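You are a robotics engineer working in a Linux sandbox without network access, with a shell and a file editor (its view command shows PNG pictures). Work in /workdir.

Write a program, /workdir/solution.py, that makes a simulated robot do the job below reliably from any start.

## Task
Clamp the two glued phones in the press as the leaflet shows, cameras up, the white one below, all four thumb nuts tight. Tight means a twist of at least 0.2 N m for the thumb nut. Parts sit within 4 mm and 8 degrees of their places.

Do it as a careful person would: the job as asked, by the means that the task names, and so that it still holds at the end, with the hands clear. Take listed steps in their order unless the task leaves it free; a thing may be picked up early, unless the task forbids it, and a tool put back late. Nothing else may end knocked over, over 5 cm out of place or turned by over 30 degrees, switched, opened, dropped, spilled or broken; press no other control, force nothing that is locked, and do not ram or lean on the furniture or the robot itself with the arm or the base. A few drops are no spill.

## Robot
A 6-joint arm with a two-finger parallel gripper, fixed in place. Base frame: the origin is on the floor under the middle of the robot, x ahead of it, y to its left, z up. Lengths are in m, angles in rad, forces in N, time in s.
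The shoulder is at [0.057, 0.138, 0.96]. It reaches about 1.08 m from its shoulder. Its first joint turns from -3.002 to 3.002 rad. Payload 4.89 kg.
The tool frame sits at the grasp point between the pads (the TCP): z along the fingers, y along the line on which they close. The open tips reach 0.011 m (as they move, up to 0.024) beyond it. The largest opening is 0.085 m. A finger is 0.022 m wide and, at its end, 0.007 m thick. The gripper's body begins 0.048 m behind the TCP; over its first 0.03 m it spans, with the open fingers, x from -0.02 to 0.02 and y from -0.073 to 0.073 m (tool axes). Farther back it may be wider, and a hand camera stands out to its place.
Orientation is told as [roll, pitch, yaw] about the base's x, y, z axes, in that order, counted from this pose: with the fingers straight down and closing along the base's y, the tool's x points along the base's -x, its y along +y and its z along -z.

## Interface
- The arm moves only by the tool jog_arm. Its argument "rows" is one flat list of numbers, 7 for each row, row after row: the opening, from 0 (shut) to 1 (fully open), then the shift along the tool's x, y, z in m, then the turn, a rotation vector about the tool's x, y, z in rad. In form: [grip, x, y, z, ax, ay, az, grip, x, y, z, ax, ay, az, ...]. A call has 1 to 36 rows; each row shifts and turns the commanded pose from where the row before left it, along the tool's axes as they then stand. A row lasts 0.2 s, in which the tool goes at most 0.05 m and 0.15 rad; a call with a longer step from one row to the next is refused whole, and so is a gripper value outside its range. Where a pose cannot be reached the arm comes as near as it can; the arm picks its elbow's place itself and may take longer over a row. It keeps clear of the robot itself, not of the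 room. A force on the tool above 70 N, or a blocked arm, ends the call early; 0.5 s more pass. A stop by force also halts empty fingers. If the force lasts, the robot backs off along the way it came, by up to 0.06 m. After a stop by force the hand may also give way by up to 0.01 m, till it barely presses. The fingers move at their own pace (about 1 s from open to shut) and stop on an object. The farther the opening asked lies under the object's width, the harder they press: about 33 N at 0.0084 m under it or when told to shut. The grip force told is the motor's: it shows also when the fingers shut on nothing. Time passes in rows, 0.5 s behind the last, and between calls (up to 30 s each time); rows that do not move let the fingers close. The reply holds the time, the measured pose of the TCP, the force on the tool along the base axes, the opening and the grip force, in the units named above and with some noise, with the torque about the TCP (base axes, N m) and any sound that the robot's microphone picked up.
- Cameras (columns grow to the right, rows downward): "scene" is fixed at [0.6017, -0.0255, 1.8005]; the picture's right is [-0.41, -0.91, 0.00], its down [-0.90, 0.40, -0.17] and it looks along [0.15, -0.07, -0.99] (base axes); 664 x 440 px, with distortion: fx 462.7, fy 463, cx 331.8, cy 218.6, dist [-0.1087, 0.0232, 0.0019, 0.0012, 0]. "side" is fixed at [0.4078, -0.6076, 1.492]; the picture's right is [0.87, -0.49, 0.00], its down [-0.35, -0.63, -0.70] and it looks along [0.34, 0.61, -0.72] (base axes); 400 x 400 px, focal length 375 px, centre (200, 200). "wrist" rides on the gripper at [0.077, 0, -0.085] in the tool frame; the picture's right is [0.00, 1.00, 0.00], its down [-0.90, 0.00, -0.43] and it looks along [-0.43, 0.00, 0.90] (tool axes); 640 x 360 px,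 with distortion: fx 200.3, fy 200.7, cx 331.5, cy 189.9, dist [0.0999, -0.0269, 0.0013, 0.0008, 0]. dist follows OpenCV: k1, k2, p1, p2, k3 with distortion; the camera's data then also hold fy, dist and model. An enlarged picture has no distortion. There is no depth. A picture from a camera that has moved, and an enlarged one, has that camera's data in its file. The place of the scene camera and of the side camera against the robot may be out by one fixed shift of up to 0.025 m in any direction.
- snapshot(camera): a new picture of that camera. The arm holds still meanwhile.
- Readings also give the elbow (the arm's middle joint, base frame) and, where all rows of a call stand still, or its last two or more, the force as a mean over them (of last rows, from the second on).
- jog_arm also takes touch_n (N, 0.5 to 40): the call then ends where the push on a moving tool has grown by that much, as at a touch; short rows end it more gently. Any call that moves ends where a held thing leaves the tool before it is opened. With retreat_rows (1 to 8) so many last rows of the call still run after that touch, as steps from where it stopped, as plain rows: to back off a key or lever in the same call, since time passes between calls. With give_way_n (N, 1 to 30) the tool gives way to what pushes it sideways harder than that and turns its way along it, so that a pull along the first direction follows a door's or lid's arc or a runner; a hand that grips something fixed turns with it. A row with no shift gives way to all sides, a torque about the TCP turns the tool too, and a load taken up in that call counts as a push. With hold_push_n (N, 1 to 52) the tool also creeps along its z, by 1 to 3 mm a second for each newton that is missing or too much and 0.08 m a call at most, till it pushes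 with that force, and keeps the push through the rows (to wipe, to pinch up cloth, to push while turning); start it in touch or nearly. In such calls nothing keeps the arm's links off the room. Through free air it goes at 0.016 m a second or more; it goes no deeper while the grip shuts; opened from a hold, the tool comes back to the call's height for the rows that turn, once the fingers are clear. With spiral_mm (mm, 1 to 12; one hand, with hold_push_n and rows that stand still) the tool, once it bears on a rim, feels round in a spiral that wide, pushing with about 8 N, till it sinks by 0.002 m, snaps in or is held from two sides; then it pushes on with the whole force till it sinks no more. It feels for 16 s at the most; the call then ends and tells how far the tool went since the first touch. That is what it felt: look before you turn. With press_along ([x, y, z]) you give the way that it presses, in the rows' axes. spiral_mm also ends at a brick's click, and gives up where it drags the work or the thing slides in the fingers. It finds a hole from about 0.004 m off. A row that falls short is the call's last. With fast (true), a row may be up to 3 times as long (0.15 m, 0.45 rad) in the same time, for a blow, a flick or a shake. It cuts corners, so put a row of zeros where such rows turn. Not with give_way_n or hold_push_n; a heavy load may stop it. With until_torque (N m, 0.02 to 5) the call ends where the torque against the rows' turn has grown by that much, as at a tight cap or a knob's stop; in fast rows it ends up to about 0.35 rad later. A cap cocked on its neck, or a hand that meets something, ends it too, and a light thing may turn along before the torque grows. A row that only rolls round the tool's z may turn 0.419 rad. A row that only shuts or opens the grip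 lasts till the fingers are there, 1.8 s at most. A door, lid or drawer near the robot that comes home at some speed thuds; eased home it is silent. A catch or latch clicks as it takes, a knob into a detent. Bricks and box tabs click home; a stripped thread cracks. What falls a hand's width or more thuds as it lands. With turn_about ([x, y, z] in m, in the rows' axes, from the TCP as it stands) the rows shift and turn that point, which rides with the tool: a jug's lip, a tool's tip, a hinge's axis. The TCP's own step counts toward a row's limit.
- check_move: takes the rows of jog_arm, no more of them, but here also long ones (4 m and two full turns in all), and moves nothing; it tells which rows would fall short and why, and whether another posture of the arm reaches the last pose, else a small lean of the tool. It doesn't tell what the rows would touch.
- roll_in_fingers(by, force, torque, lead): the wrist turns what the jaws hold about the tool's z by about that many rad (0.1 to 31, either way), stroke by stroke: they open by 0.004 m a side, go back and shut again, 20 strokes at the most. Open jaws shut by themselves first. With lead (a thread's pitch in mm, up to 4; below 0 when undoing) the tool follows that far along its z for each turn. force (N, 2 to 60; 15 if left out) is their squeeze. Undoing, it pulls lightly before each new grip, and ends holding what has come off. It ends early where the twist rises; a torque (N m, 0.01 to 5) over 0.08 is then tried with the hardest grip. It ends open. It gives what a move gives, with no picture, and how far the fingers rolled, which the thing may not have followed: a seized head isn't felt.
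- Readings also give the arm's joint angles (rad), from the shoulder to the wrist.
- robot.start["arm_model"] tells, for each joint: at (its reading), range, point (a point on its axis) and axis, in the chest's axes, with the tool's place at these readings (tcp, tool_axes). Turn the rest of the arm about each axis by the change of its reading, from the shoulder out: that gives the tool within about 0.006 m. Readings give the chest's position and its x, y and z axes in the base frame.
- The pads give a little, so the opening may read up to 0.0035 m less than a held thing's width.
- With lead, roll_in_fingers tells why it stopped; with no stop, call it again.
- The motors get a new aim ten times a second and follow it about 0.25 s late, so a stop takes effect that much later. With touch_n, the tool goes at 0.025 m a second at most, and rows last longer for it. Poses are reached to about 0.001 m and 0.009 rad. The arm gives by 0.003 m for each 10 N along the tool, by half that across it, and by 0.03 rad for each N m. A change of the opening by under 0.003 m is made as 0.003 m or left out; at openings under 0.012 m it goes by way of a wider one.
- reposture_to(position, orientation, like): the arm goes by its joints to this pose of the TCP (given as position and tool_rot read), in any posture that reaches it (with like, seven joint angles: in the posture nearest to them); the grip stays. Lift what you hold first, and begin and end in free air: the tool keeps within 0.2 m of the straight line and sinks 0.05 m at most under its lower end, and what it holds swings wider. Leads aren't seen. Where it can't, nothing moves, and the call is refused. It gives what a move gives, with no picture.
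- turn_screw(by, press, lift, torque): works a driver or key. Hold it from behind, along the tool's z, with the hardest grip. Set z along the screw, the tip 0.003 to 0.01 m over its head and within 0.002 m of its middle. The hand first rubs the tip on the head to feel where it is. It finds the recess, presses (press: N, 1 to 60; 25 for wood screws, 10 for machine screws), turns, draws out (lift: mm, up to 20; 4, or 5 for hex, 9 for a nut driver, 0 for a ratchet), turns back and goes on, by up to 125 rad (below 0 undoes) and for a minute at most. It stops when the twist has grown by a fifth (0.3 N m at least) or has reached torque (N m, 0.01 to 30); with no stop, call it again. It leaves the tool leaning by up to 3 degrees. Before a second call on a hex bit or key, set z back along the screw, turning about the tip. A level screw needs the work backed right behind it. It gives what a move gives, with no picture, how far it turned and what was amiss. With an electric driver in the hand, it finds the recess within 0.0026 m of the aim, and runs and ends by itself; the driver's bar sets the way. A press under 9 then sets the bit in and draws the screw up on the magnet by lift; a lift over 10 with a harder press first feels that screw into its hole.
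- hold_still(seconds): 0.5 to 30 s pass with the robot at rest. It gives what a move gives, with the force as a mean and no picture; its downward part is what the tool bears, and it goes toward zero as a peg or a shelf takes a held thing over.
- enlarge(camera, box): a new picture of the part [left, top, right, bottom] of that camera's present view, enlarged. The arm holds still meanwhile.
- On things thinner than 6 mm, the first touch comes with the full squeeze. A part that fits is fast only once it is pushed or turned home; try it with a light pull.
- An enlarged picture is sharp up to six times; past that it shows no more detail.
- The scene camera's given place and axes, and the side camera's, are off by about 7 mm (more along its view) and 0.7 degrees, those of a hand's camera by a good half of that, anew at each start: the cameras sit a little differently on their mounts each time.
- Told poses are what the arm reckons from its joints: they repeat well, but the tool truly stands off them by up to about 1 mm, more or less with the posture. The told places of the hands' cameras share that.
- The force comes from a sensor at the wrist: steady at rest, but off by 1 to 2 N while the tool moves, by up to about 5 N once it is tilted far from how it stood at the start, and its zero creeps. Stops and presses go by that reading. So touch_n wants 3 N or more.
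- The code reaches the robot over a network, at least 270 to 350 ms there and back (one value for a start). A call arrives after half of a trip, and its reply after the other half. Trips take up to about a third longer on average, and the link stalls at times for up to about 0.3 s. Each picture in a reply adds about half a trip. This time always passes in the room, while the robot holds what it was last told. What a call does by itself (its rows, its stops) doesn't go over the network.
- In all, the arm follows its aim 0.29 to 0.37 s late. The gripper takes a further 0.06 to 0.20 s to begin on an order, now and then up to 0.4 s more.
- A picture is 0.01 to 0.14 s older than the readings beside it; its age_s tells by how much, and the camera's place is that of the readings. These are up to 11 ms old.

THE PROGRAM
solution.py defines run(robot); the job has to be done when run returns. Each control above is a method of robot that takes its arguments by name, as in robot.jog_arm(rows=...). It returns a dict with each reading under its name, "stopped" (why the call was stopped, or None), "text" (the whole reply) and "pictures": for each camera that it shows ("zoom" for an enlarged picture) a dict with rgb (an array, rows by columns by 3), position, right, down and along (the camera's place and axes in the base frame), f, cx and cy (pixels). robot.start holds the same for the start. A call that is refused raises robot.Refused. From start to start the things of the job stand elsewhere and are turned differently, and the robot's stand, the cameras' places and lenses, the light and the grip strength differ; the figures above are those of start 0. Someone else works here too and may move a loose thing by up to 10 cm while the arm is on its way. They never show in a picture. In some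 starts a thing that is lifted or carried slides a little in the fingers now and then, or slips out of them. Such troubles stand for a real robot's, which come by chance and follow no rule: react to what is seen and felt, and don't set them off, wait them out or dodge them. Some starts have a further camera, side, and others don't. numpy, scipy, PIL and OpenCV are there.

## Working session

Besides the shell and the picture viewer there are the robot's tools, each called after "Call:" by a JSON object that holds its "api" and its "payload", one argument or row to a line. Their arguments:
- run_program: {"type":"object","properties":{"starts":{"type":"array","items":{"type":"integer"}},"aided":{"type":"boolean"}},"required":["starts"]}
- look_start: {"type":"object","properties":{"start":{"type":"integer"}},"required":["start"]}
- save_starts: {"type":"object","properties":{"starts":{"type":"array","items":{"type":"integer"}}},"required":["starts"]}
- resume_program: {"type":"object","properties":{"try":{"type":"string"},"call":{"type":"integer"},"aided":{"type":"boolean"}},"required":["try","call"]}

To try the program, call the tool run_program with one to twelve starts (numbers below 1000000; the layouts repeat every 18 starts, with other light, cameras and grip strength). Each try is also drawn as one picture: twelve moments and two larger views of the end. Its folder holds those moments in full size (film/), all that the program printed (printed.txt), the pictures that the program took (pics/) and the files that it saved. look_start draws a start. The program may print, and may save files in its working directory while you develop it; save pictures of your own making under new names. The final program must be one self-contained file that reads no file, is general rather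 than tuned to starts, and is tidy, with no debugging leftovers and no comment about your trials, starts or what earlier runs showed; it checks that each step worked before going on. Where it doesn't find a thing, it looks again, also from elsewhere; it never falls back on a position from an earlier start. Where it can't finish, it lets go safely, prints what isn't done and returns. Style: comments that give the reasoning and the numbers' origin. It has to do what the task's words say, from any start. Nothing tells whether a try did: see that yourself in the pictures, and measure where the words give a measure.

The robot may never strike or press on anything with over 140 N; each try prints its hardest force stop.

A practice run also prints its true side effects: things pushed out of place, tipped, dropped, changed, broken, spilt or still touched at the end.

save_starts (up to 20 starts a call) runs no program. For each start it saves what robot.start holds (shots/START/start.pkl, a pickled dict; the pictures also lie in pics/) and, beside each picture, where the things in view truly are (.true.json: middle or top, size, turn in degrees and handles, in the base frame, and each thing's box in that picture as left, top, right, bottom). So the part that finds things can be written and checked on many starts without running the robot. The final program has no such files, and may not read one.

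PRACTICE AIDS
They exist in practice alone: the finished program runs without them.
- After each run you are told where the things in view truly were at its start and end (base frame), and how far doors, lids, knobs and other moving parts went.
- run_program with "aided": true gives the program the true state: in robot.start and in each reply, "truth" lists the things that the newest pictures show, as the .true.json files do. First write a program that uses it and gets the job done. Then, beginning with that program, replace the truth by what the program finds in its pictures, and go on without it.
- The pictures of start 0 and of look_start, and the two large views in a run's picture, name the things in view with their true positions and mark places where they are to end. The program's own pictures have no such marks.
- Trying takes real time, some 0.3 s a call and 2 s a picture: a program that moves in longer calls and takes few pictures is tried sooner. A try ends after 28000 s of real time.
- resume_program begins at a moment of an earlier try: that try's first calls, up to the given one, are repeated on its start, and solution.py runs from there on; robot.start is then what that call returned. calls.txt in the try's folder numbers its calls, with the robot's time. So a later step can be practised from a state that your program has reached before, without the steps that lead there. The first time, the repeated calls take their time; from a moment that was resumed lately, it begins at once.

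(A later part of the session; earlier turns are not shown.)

View /workdir/s_a.png

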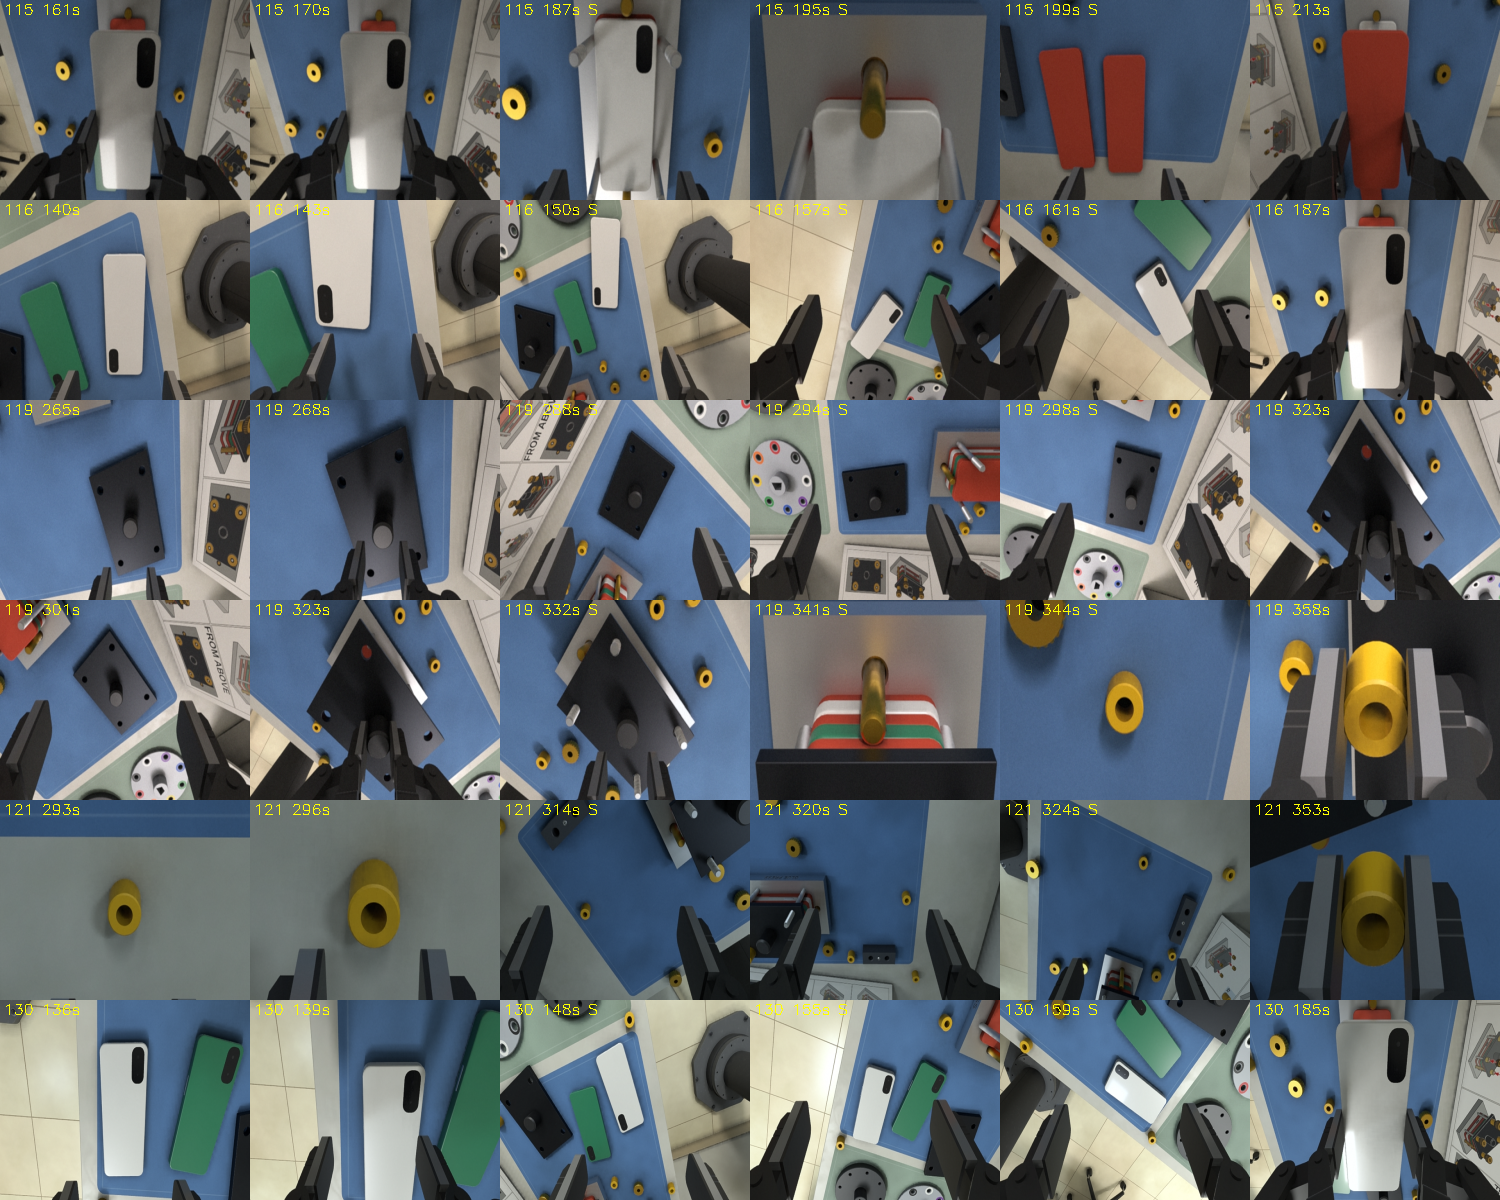

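View /workdir/s_b.png

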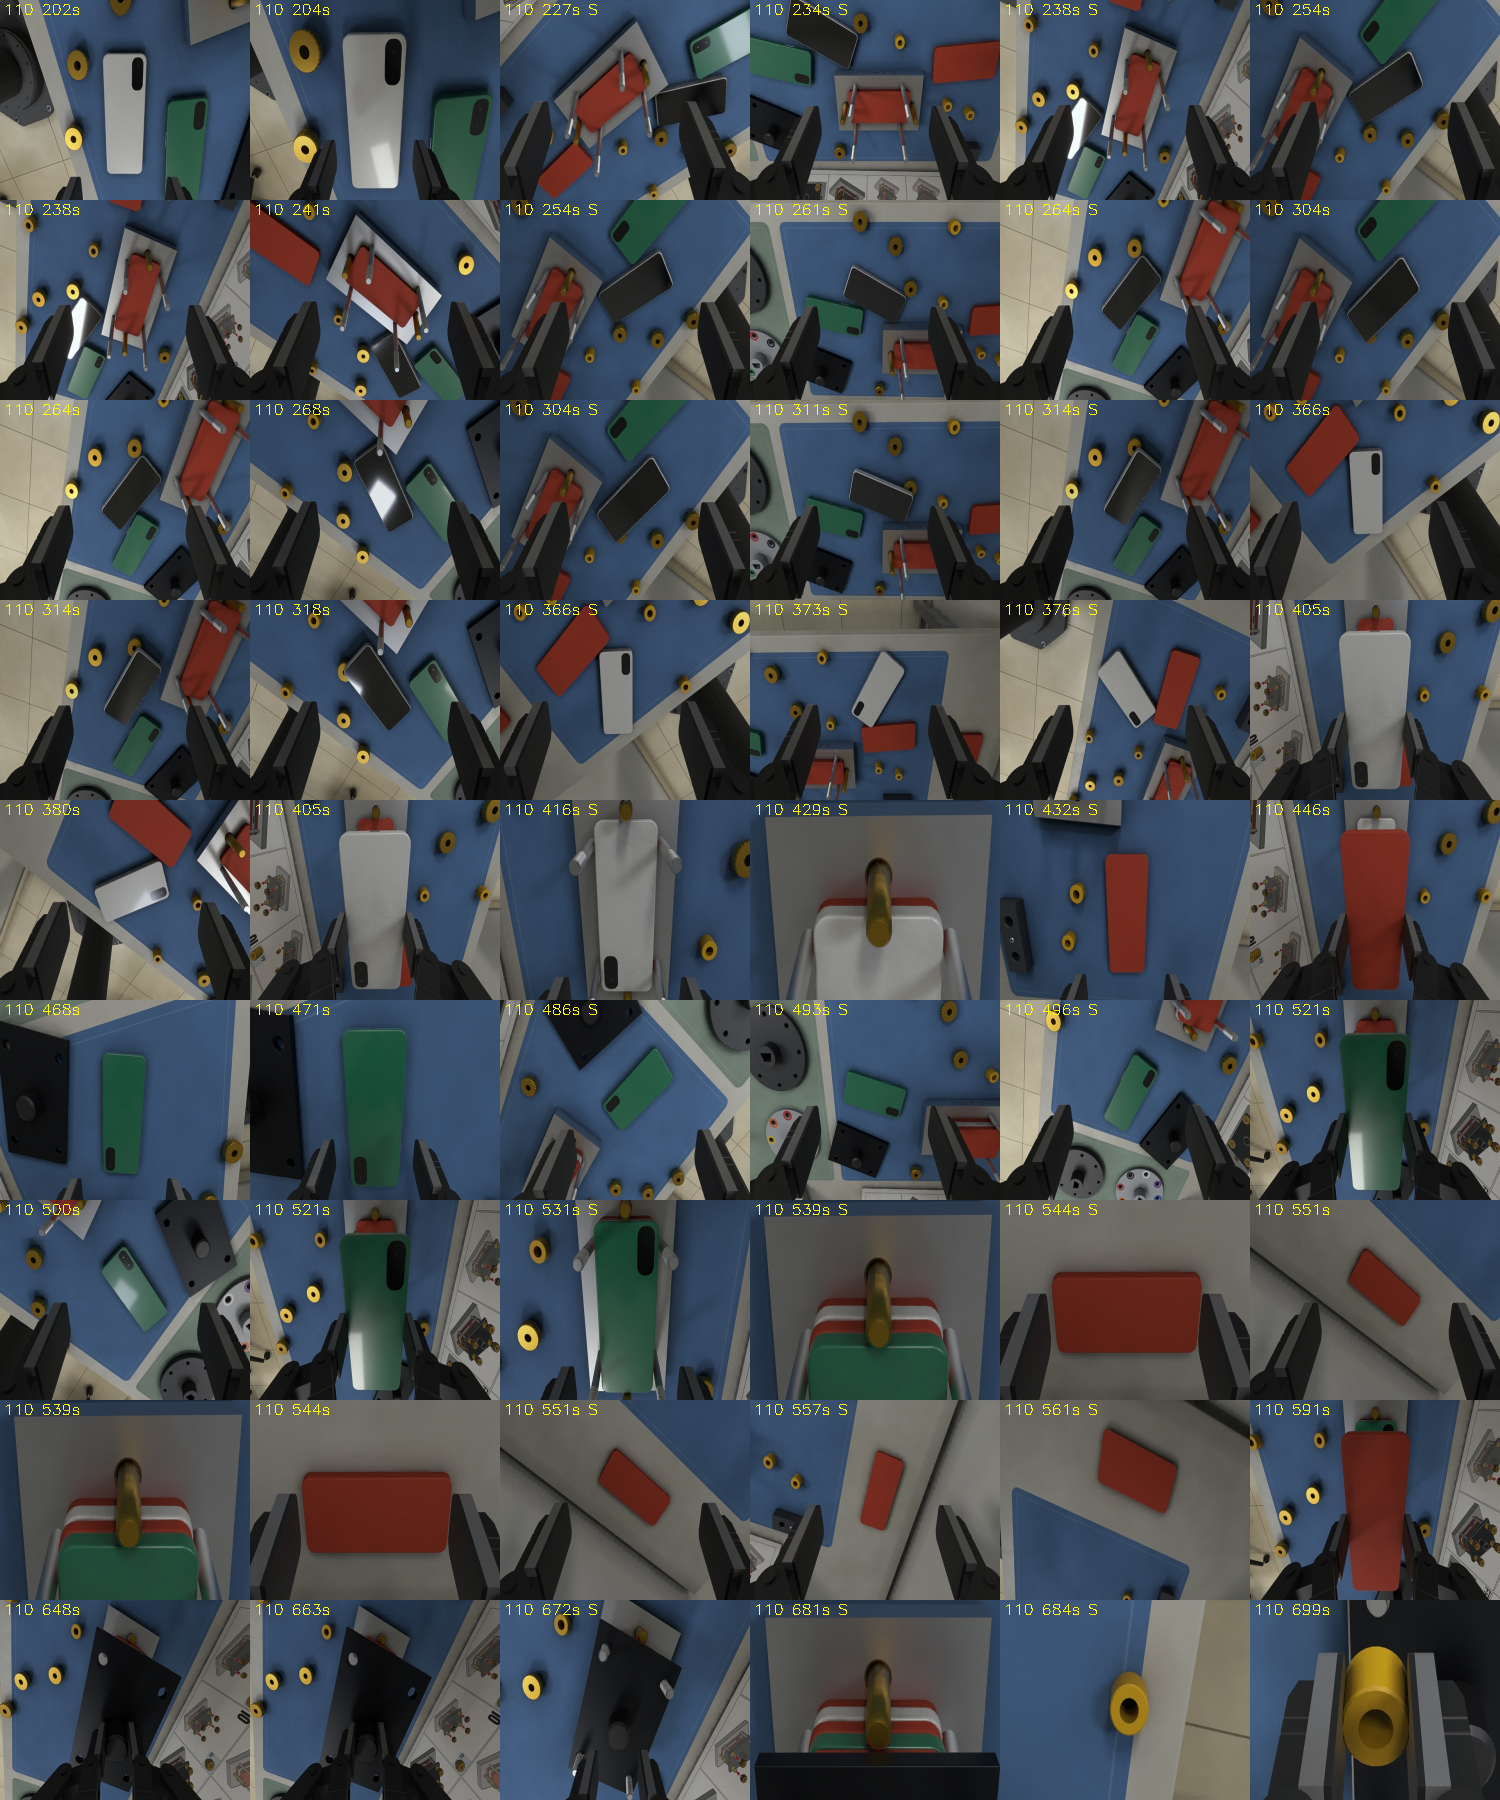

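View /workdir/s_c.png

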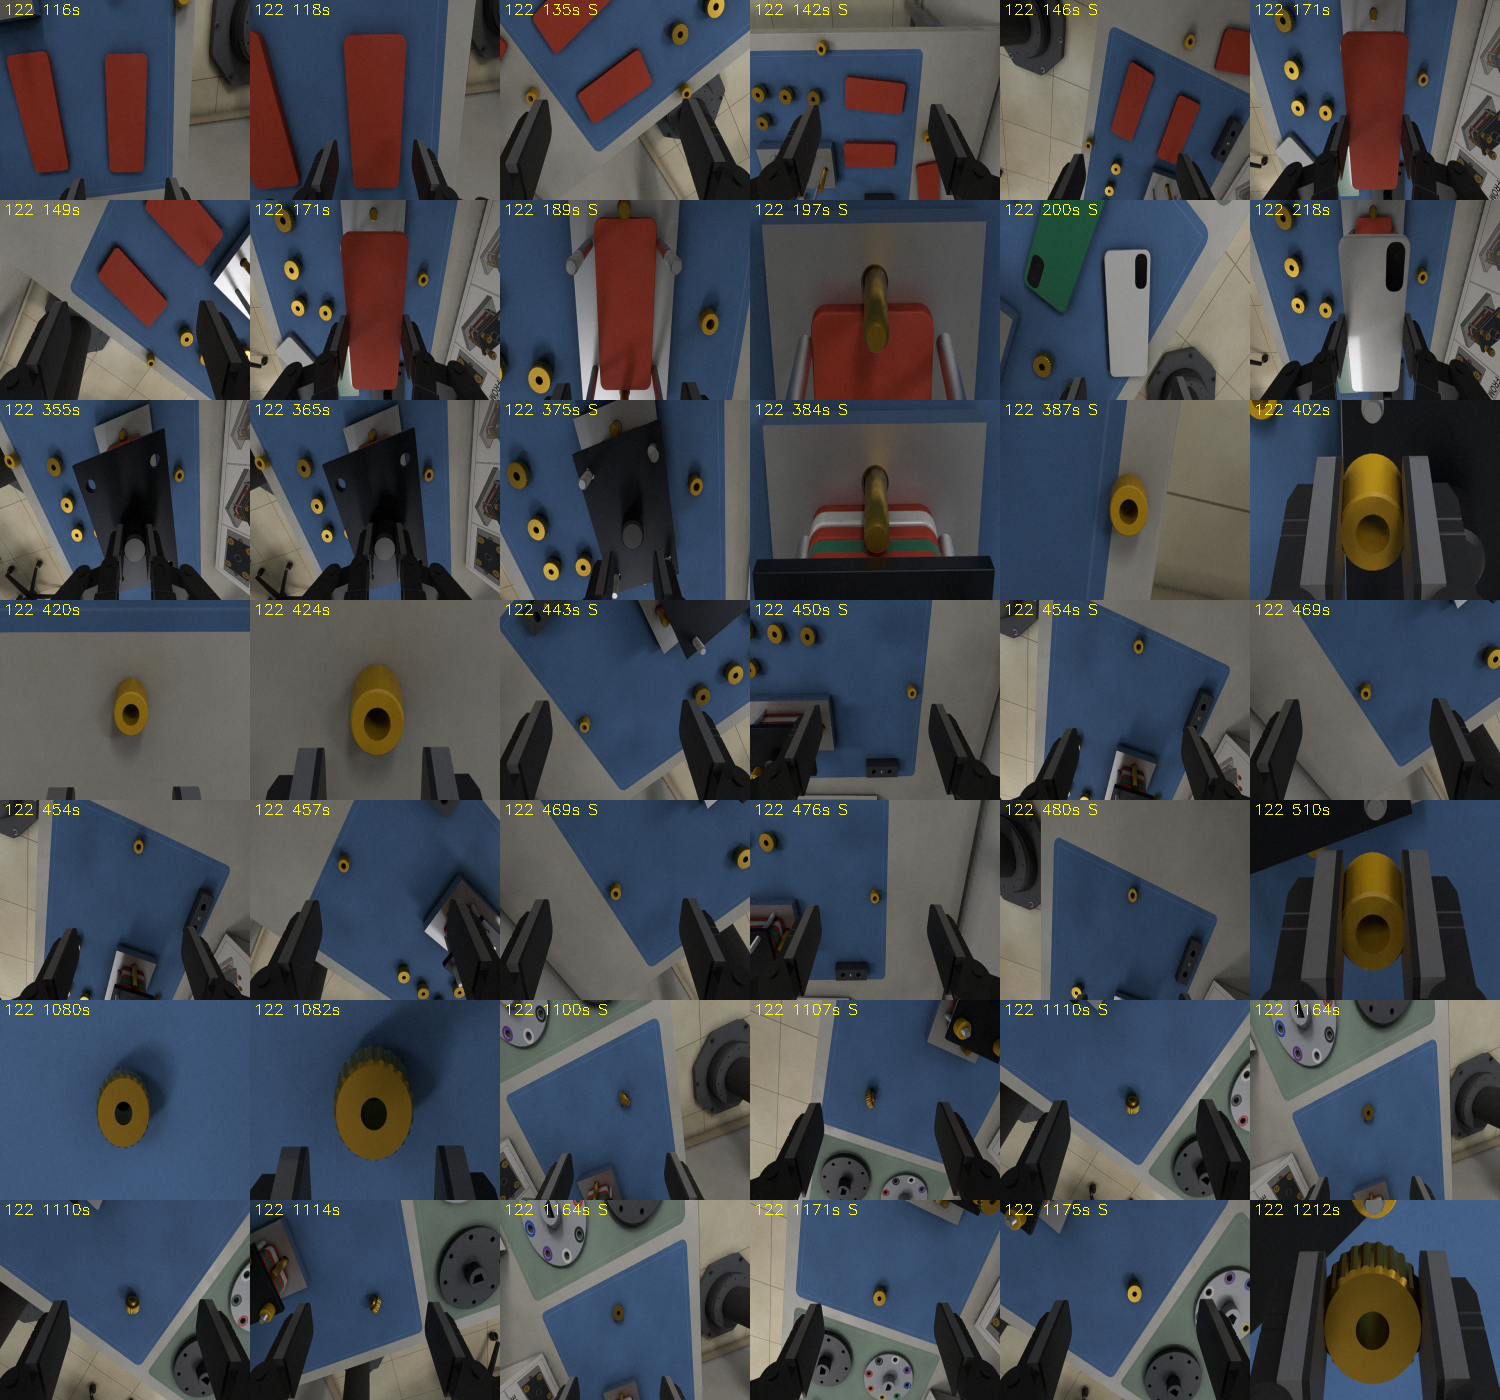

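View /workdir/s_d.png

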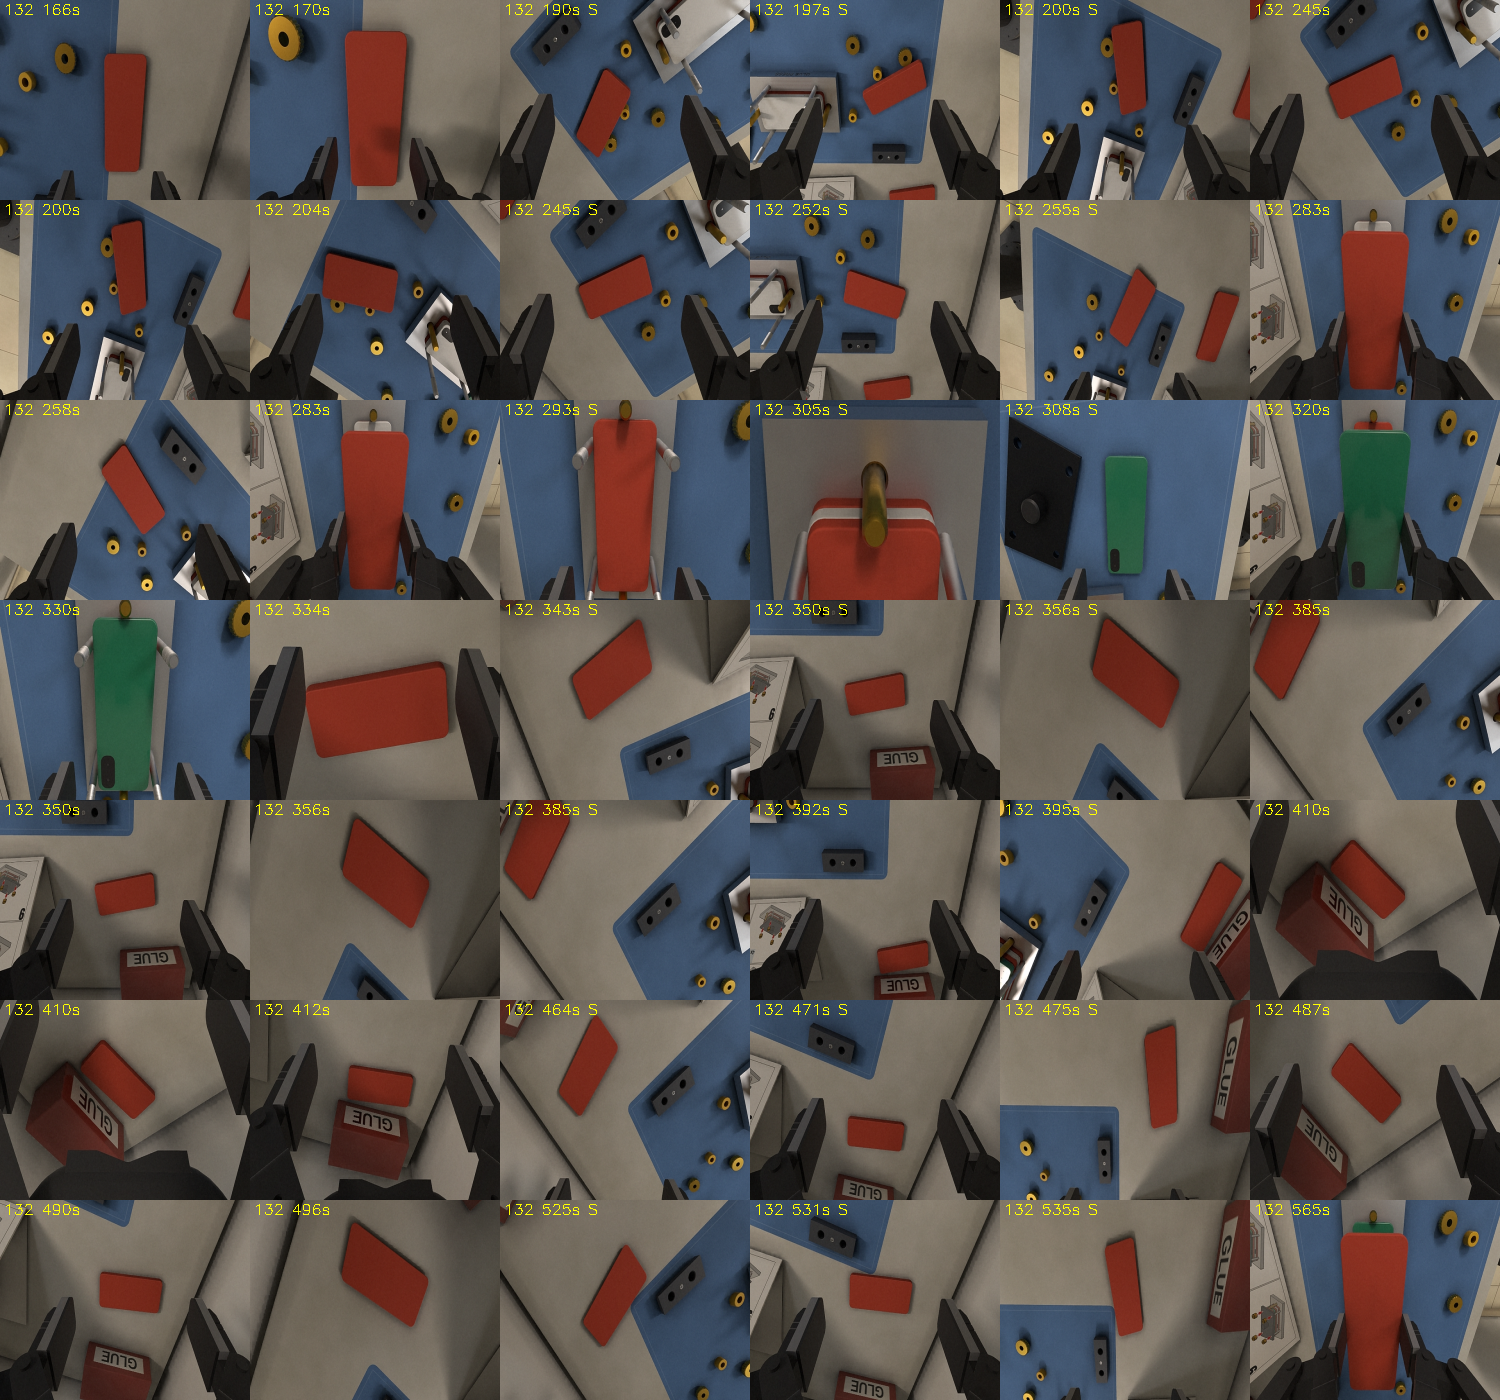

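```bash
cd /workdir && cmp solution.py runs/043_start132/solution.py && echo same-as-last-run; grep -nE "DBG|truth|open\(|pickle|imwrite|trial|earlier run|start [0-9]|layout" solution.py; grep -nE "^(import|from) " solution.py
```

```text
same-as-last-run
15:from collections import namedtuple
16:from functools import lru_cache
17:from itertools import product
19:import cv2
20:import numpy as np
21:from scipy.ndimage import map_coordinates
22:from scipy.spatial.transform import Rotation
```

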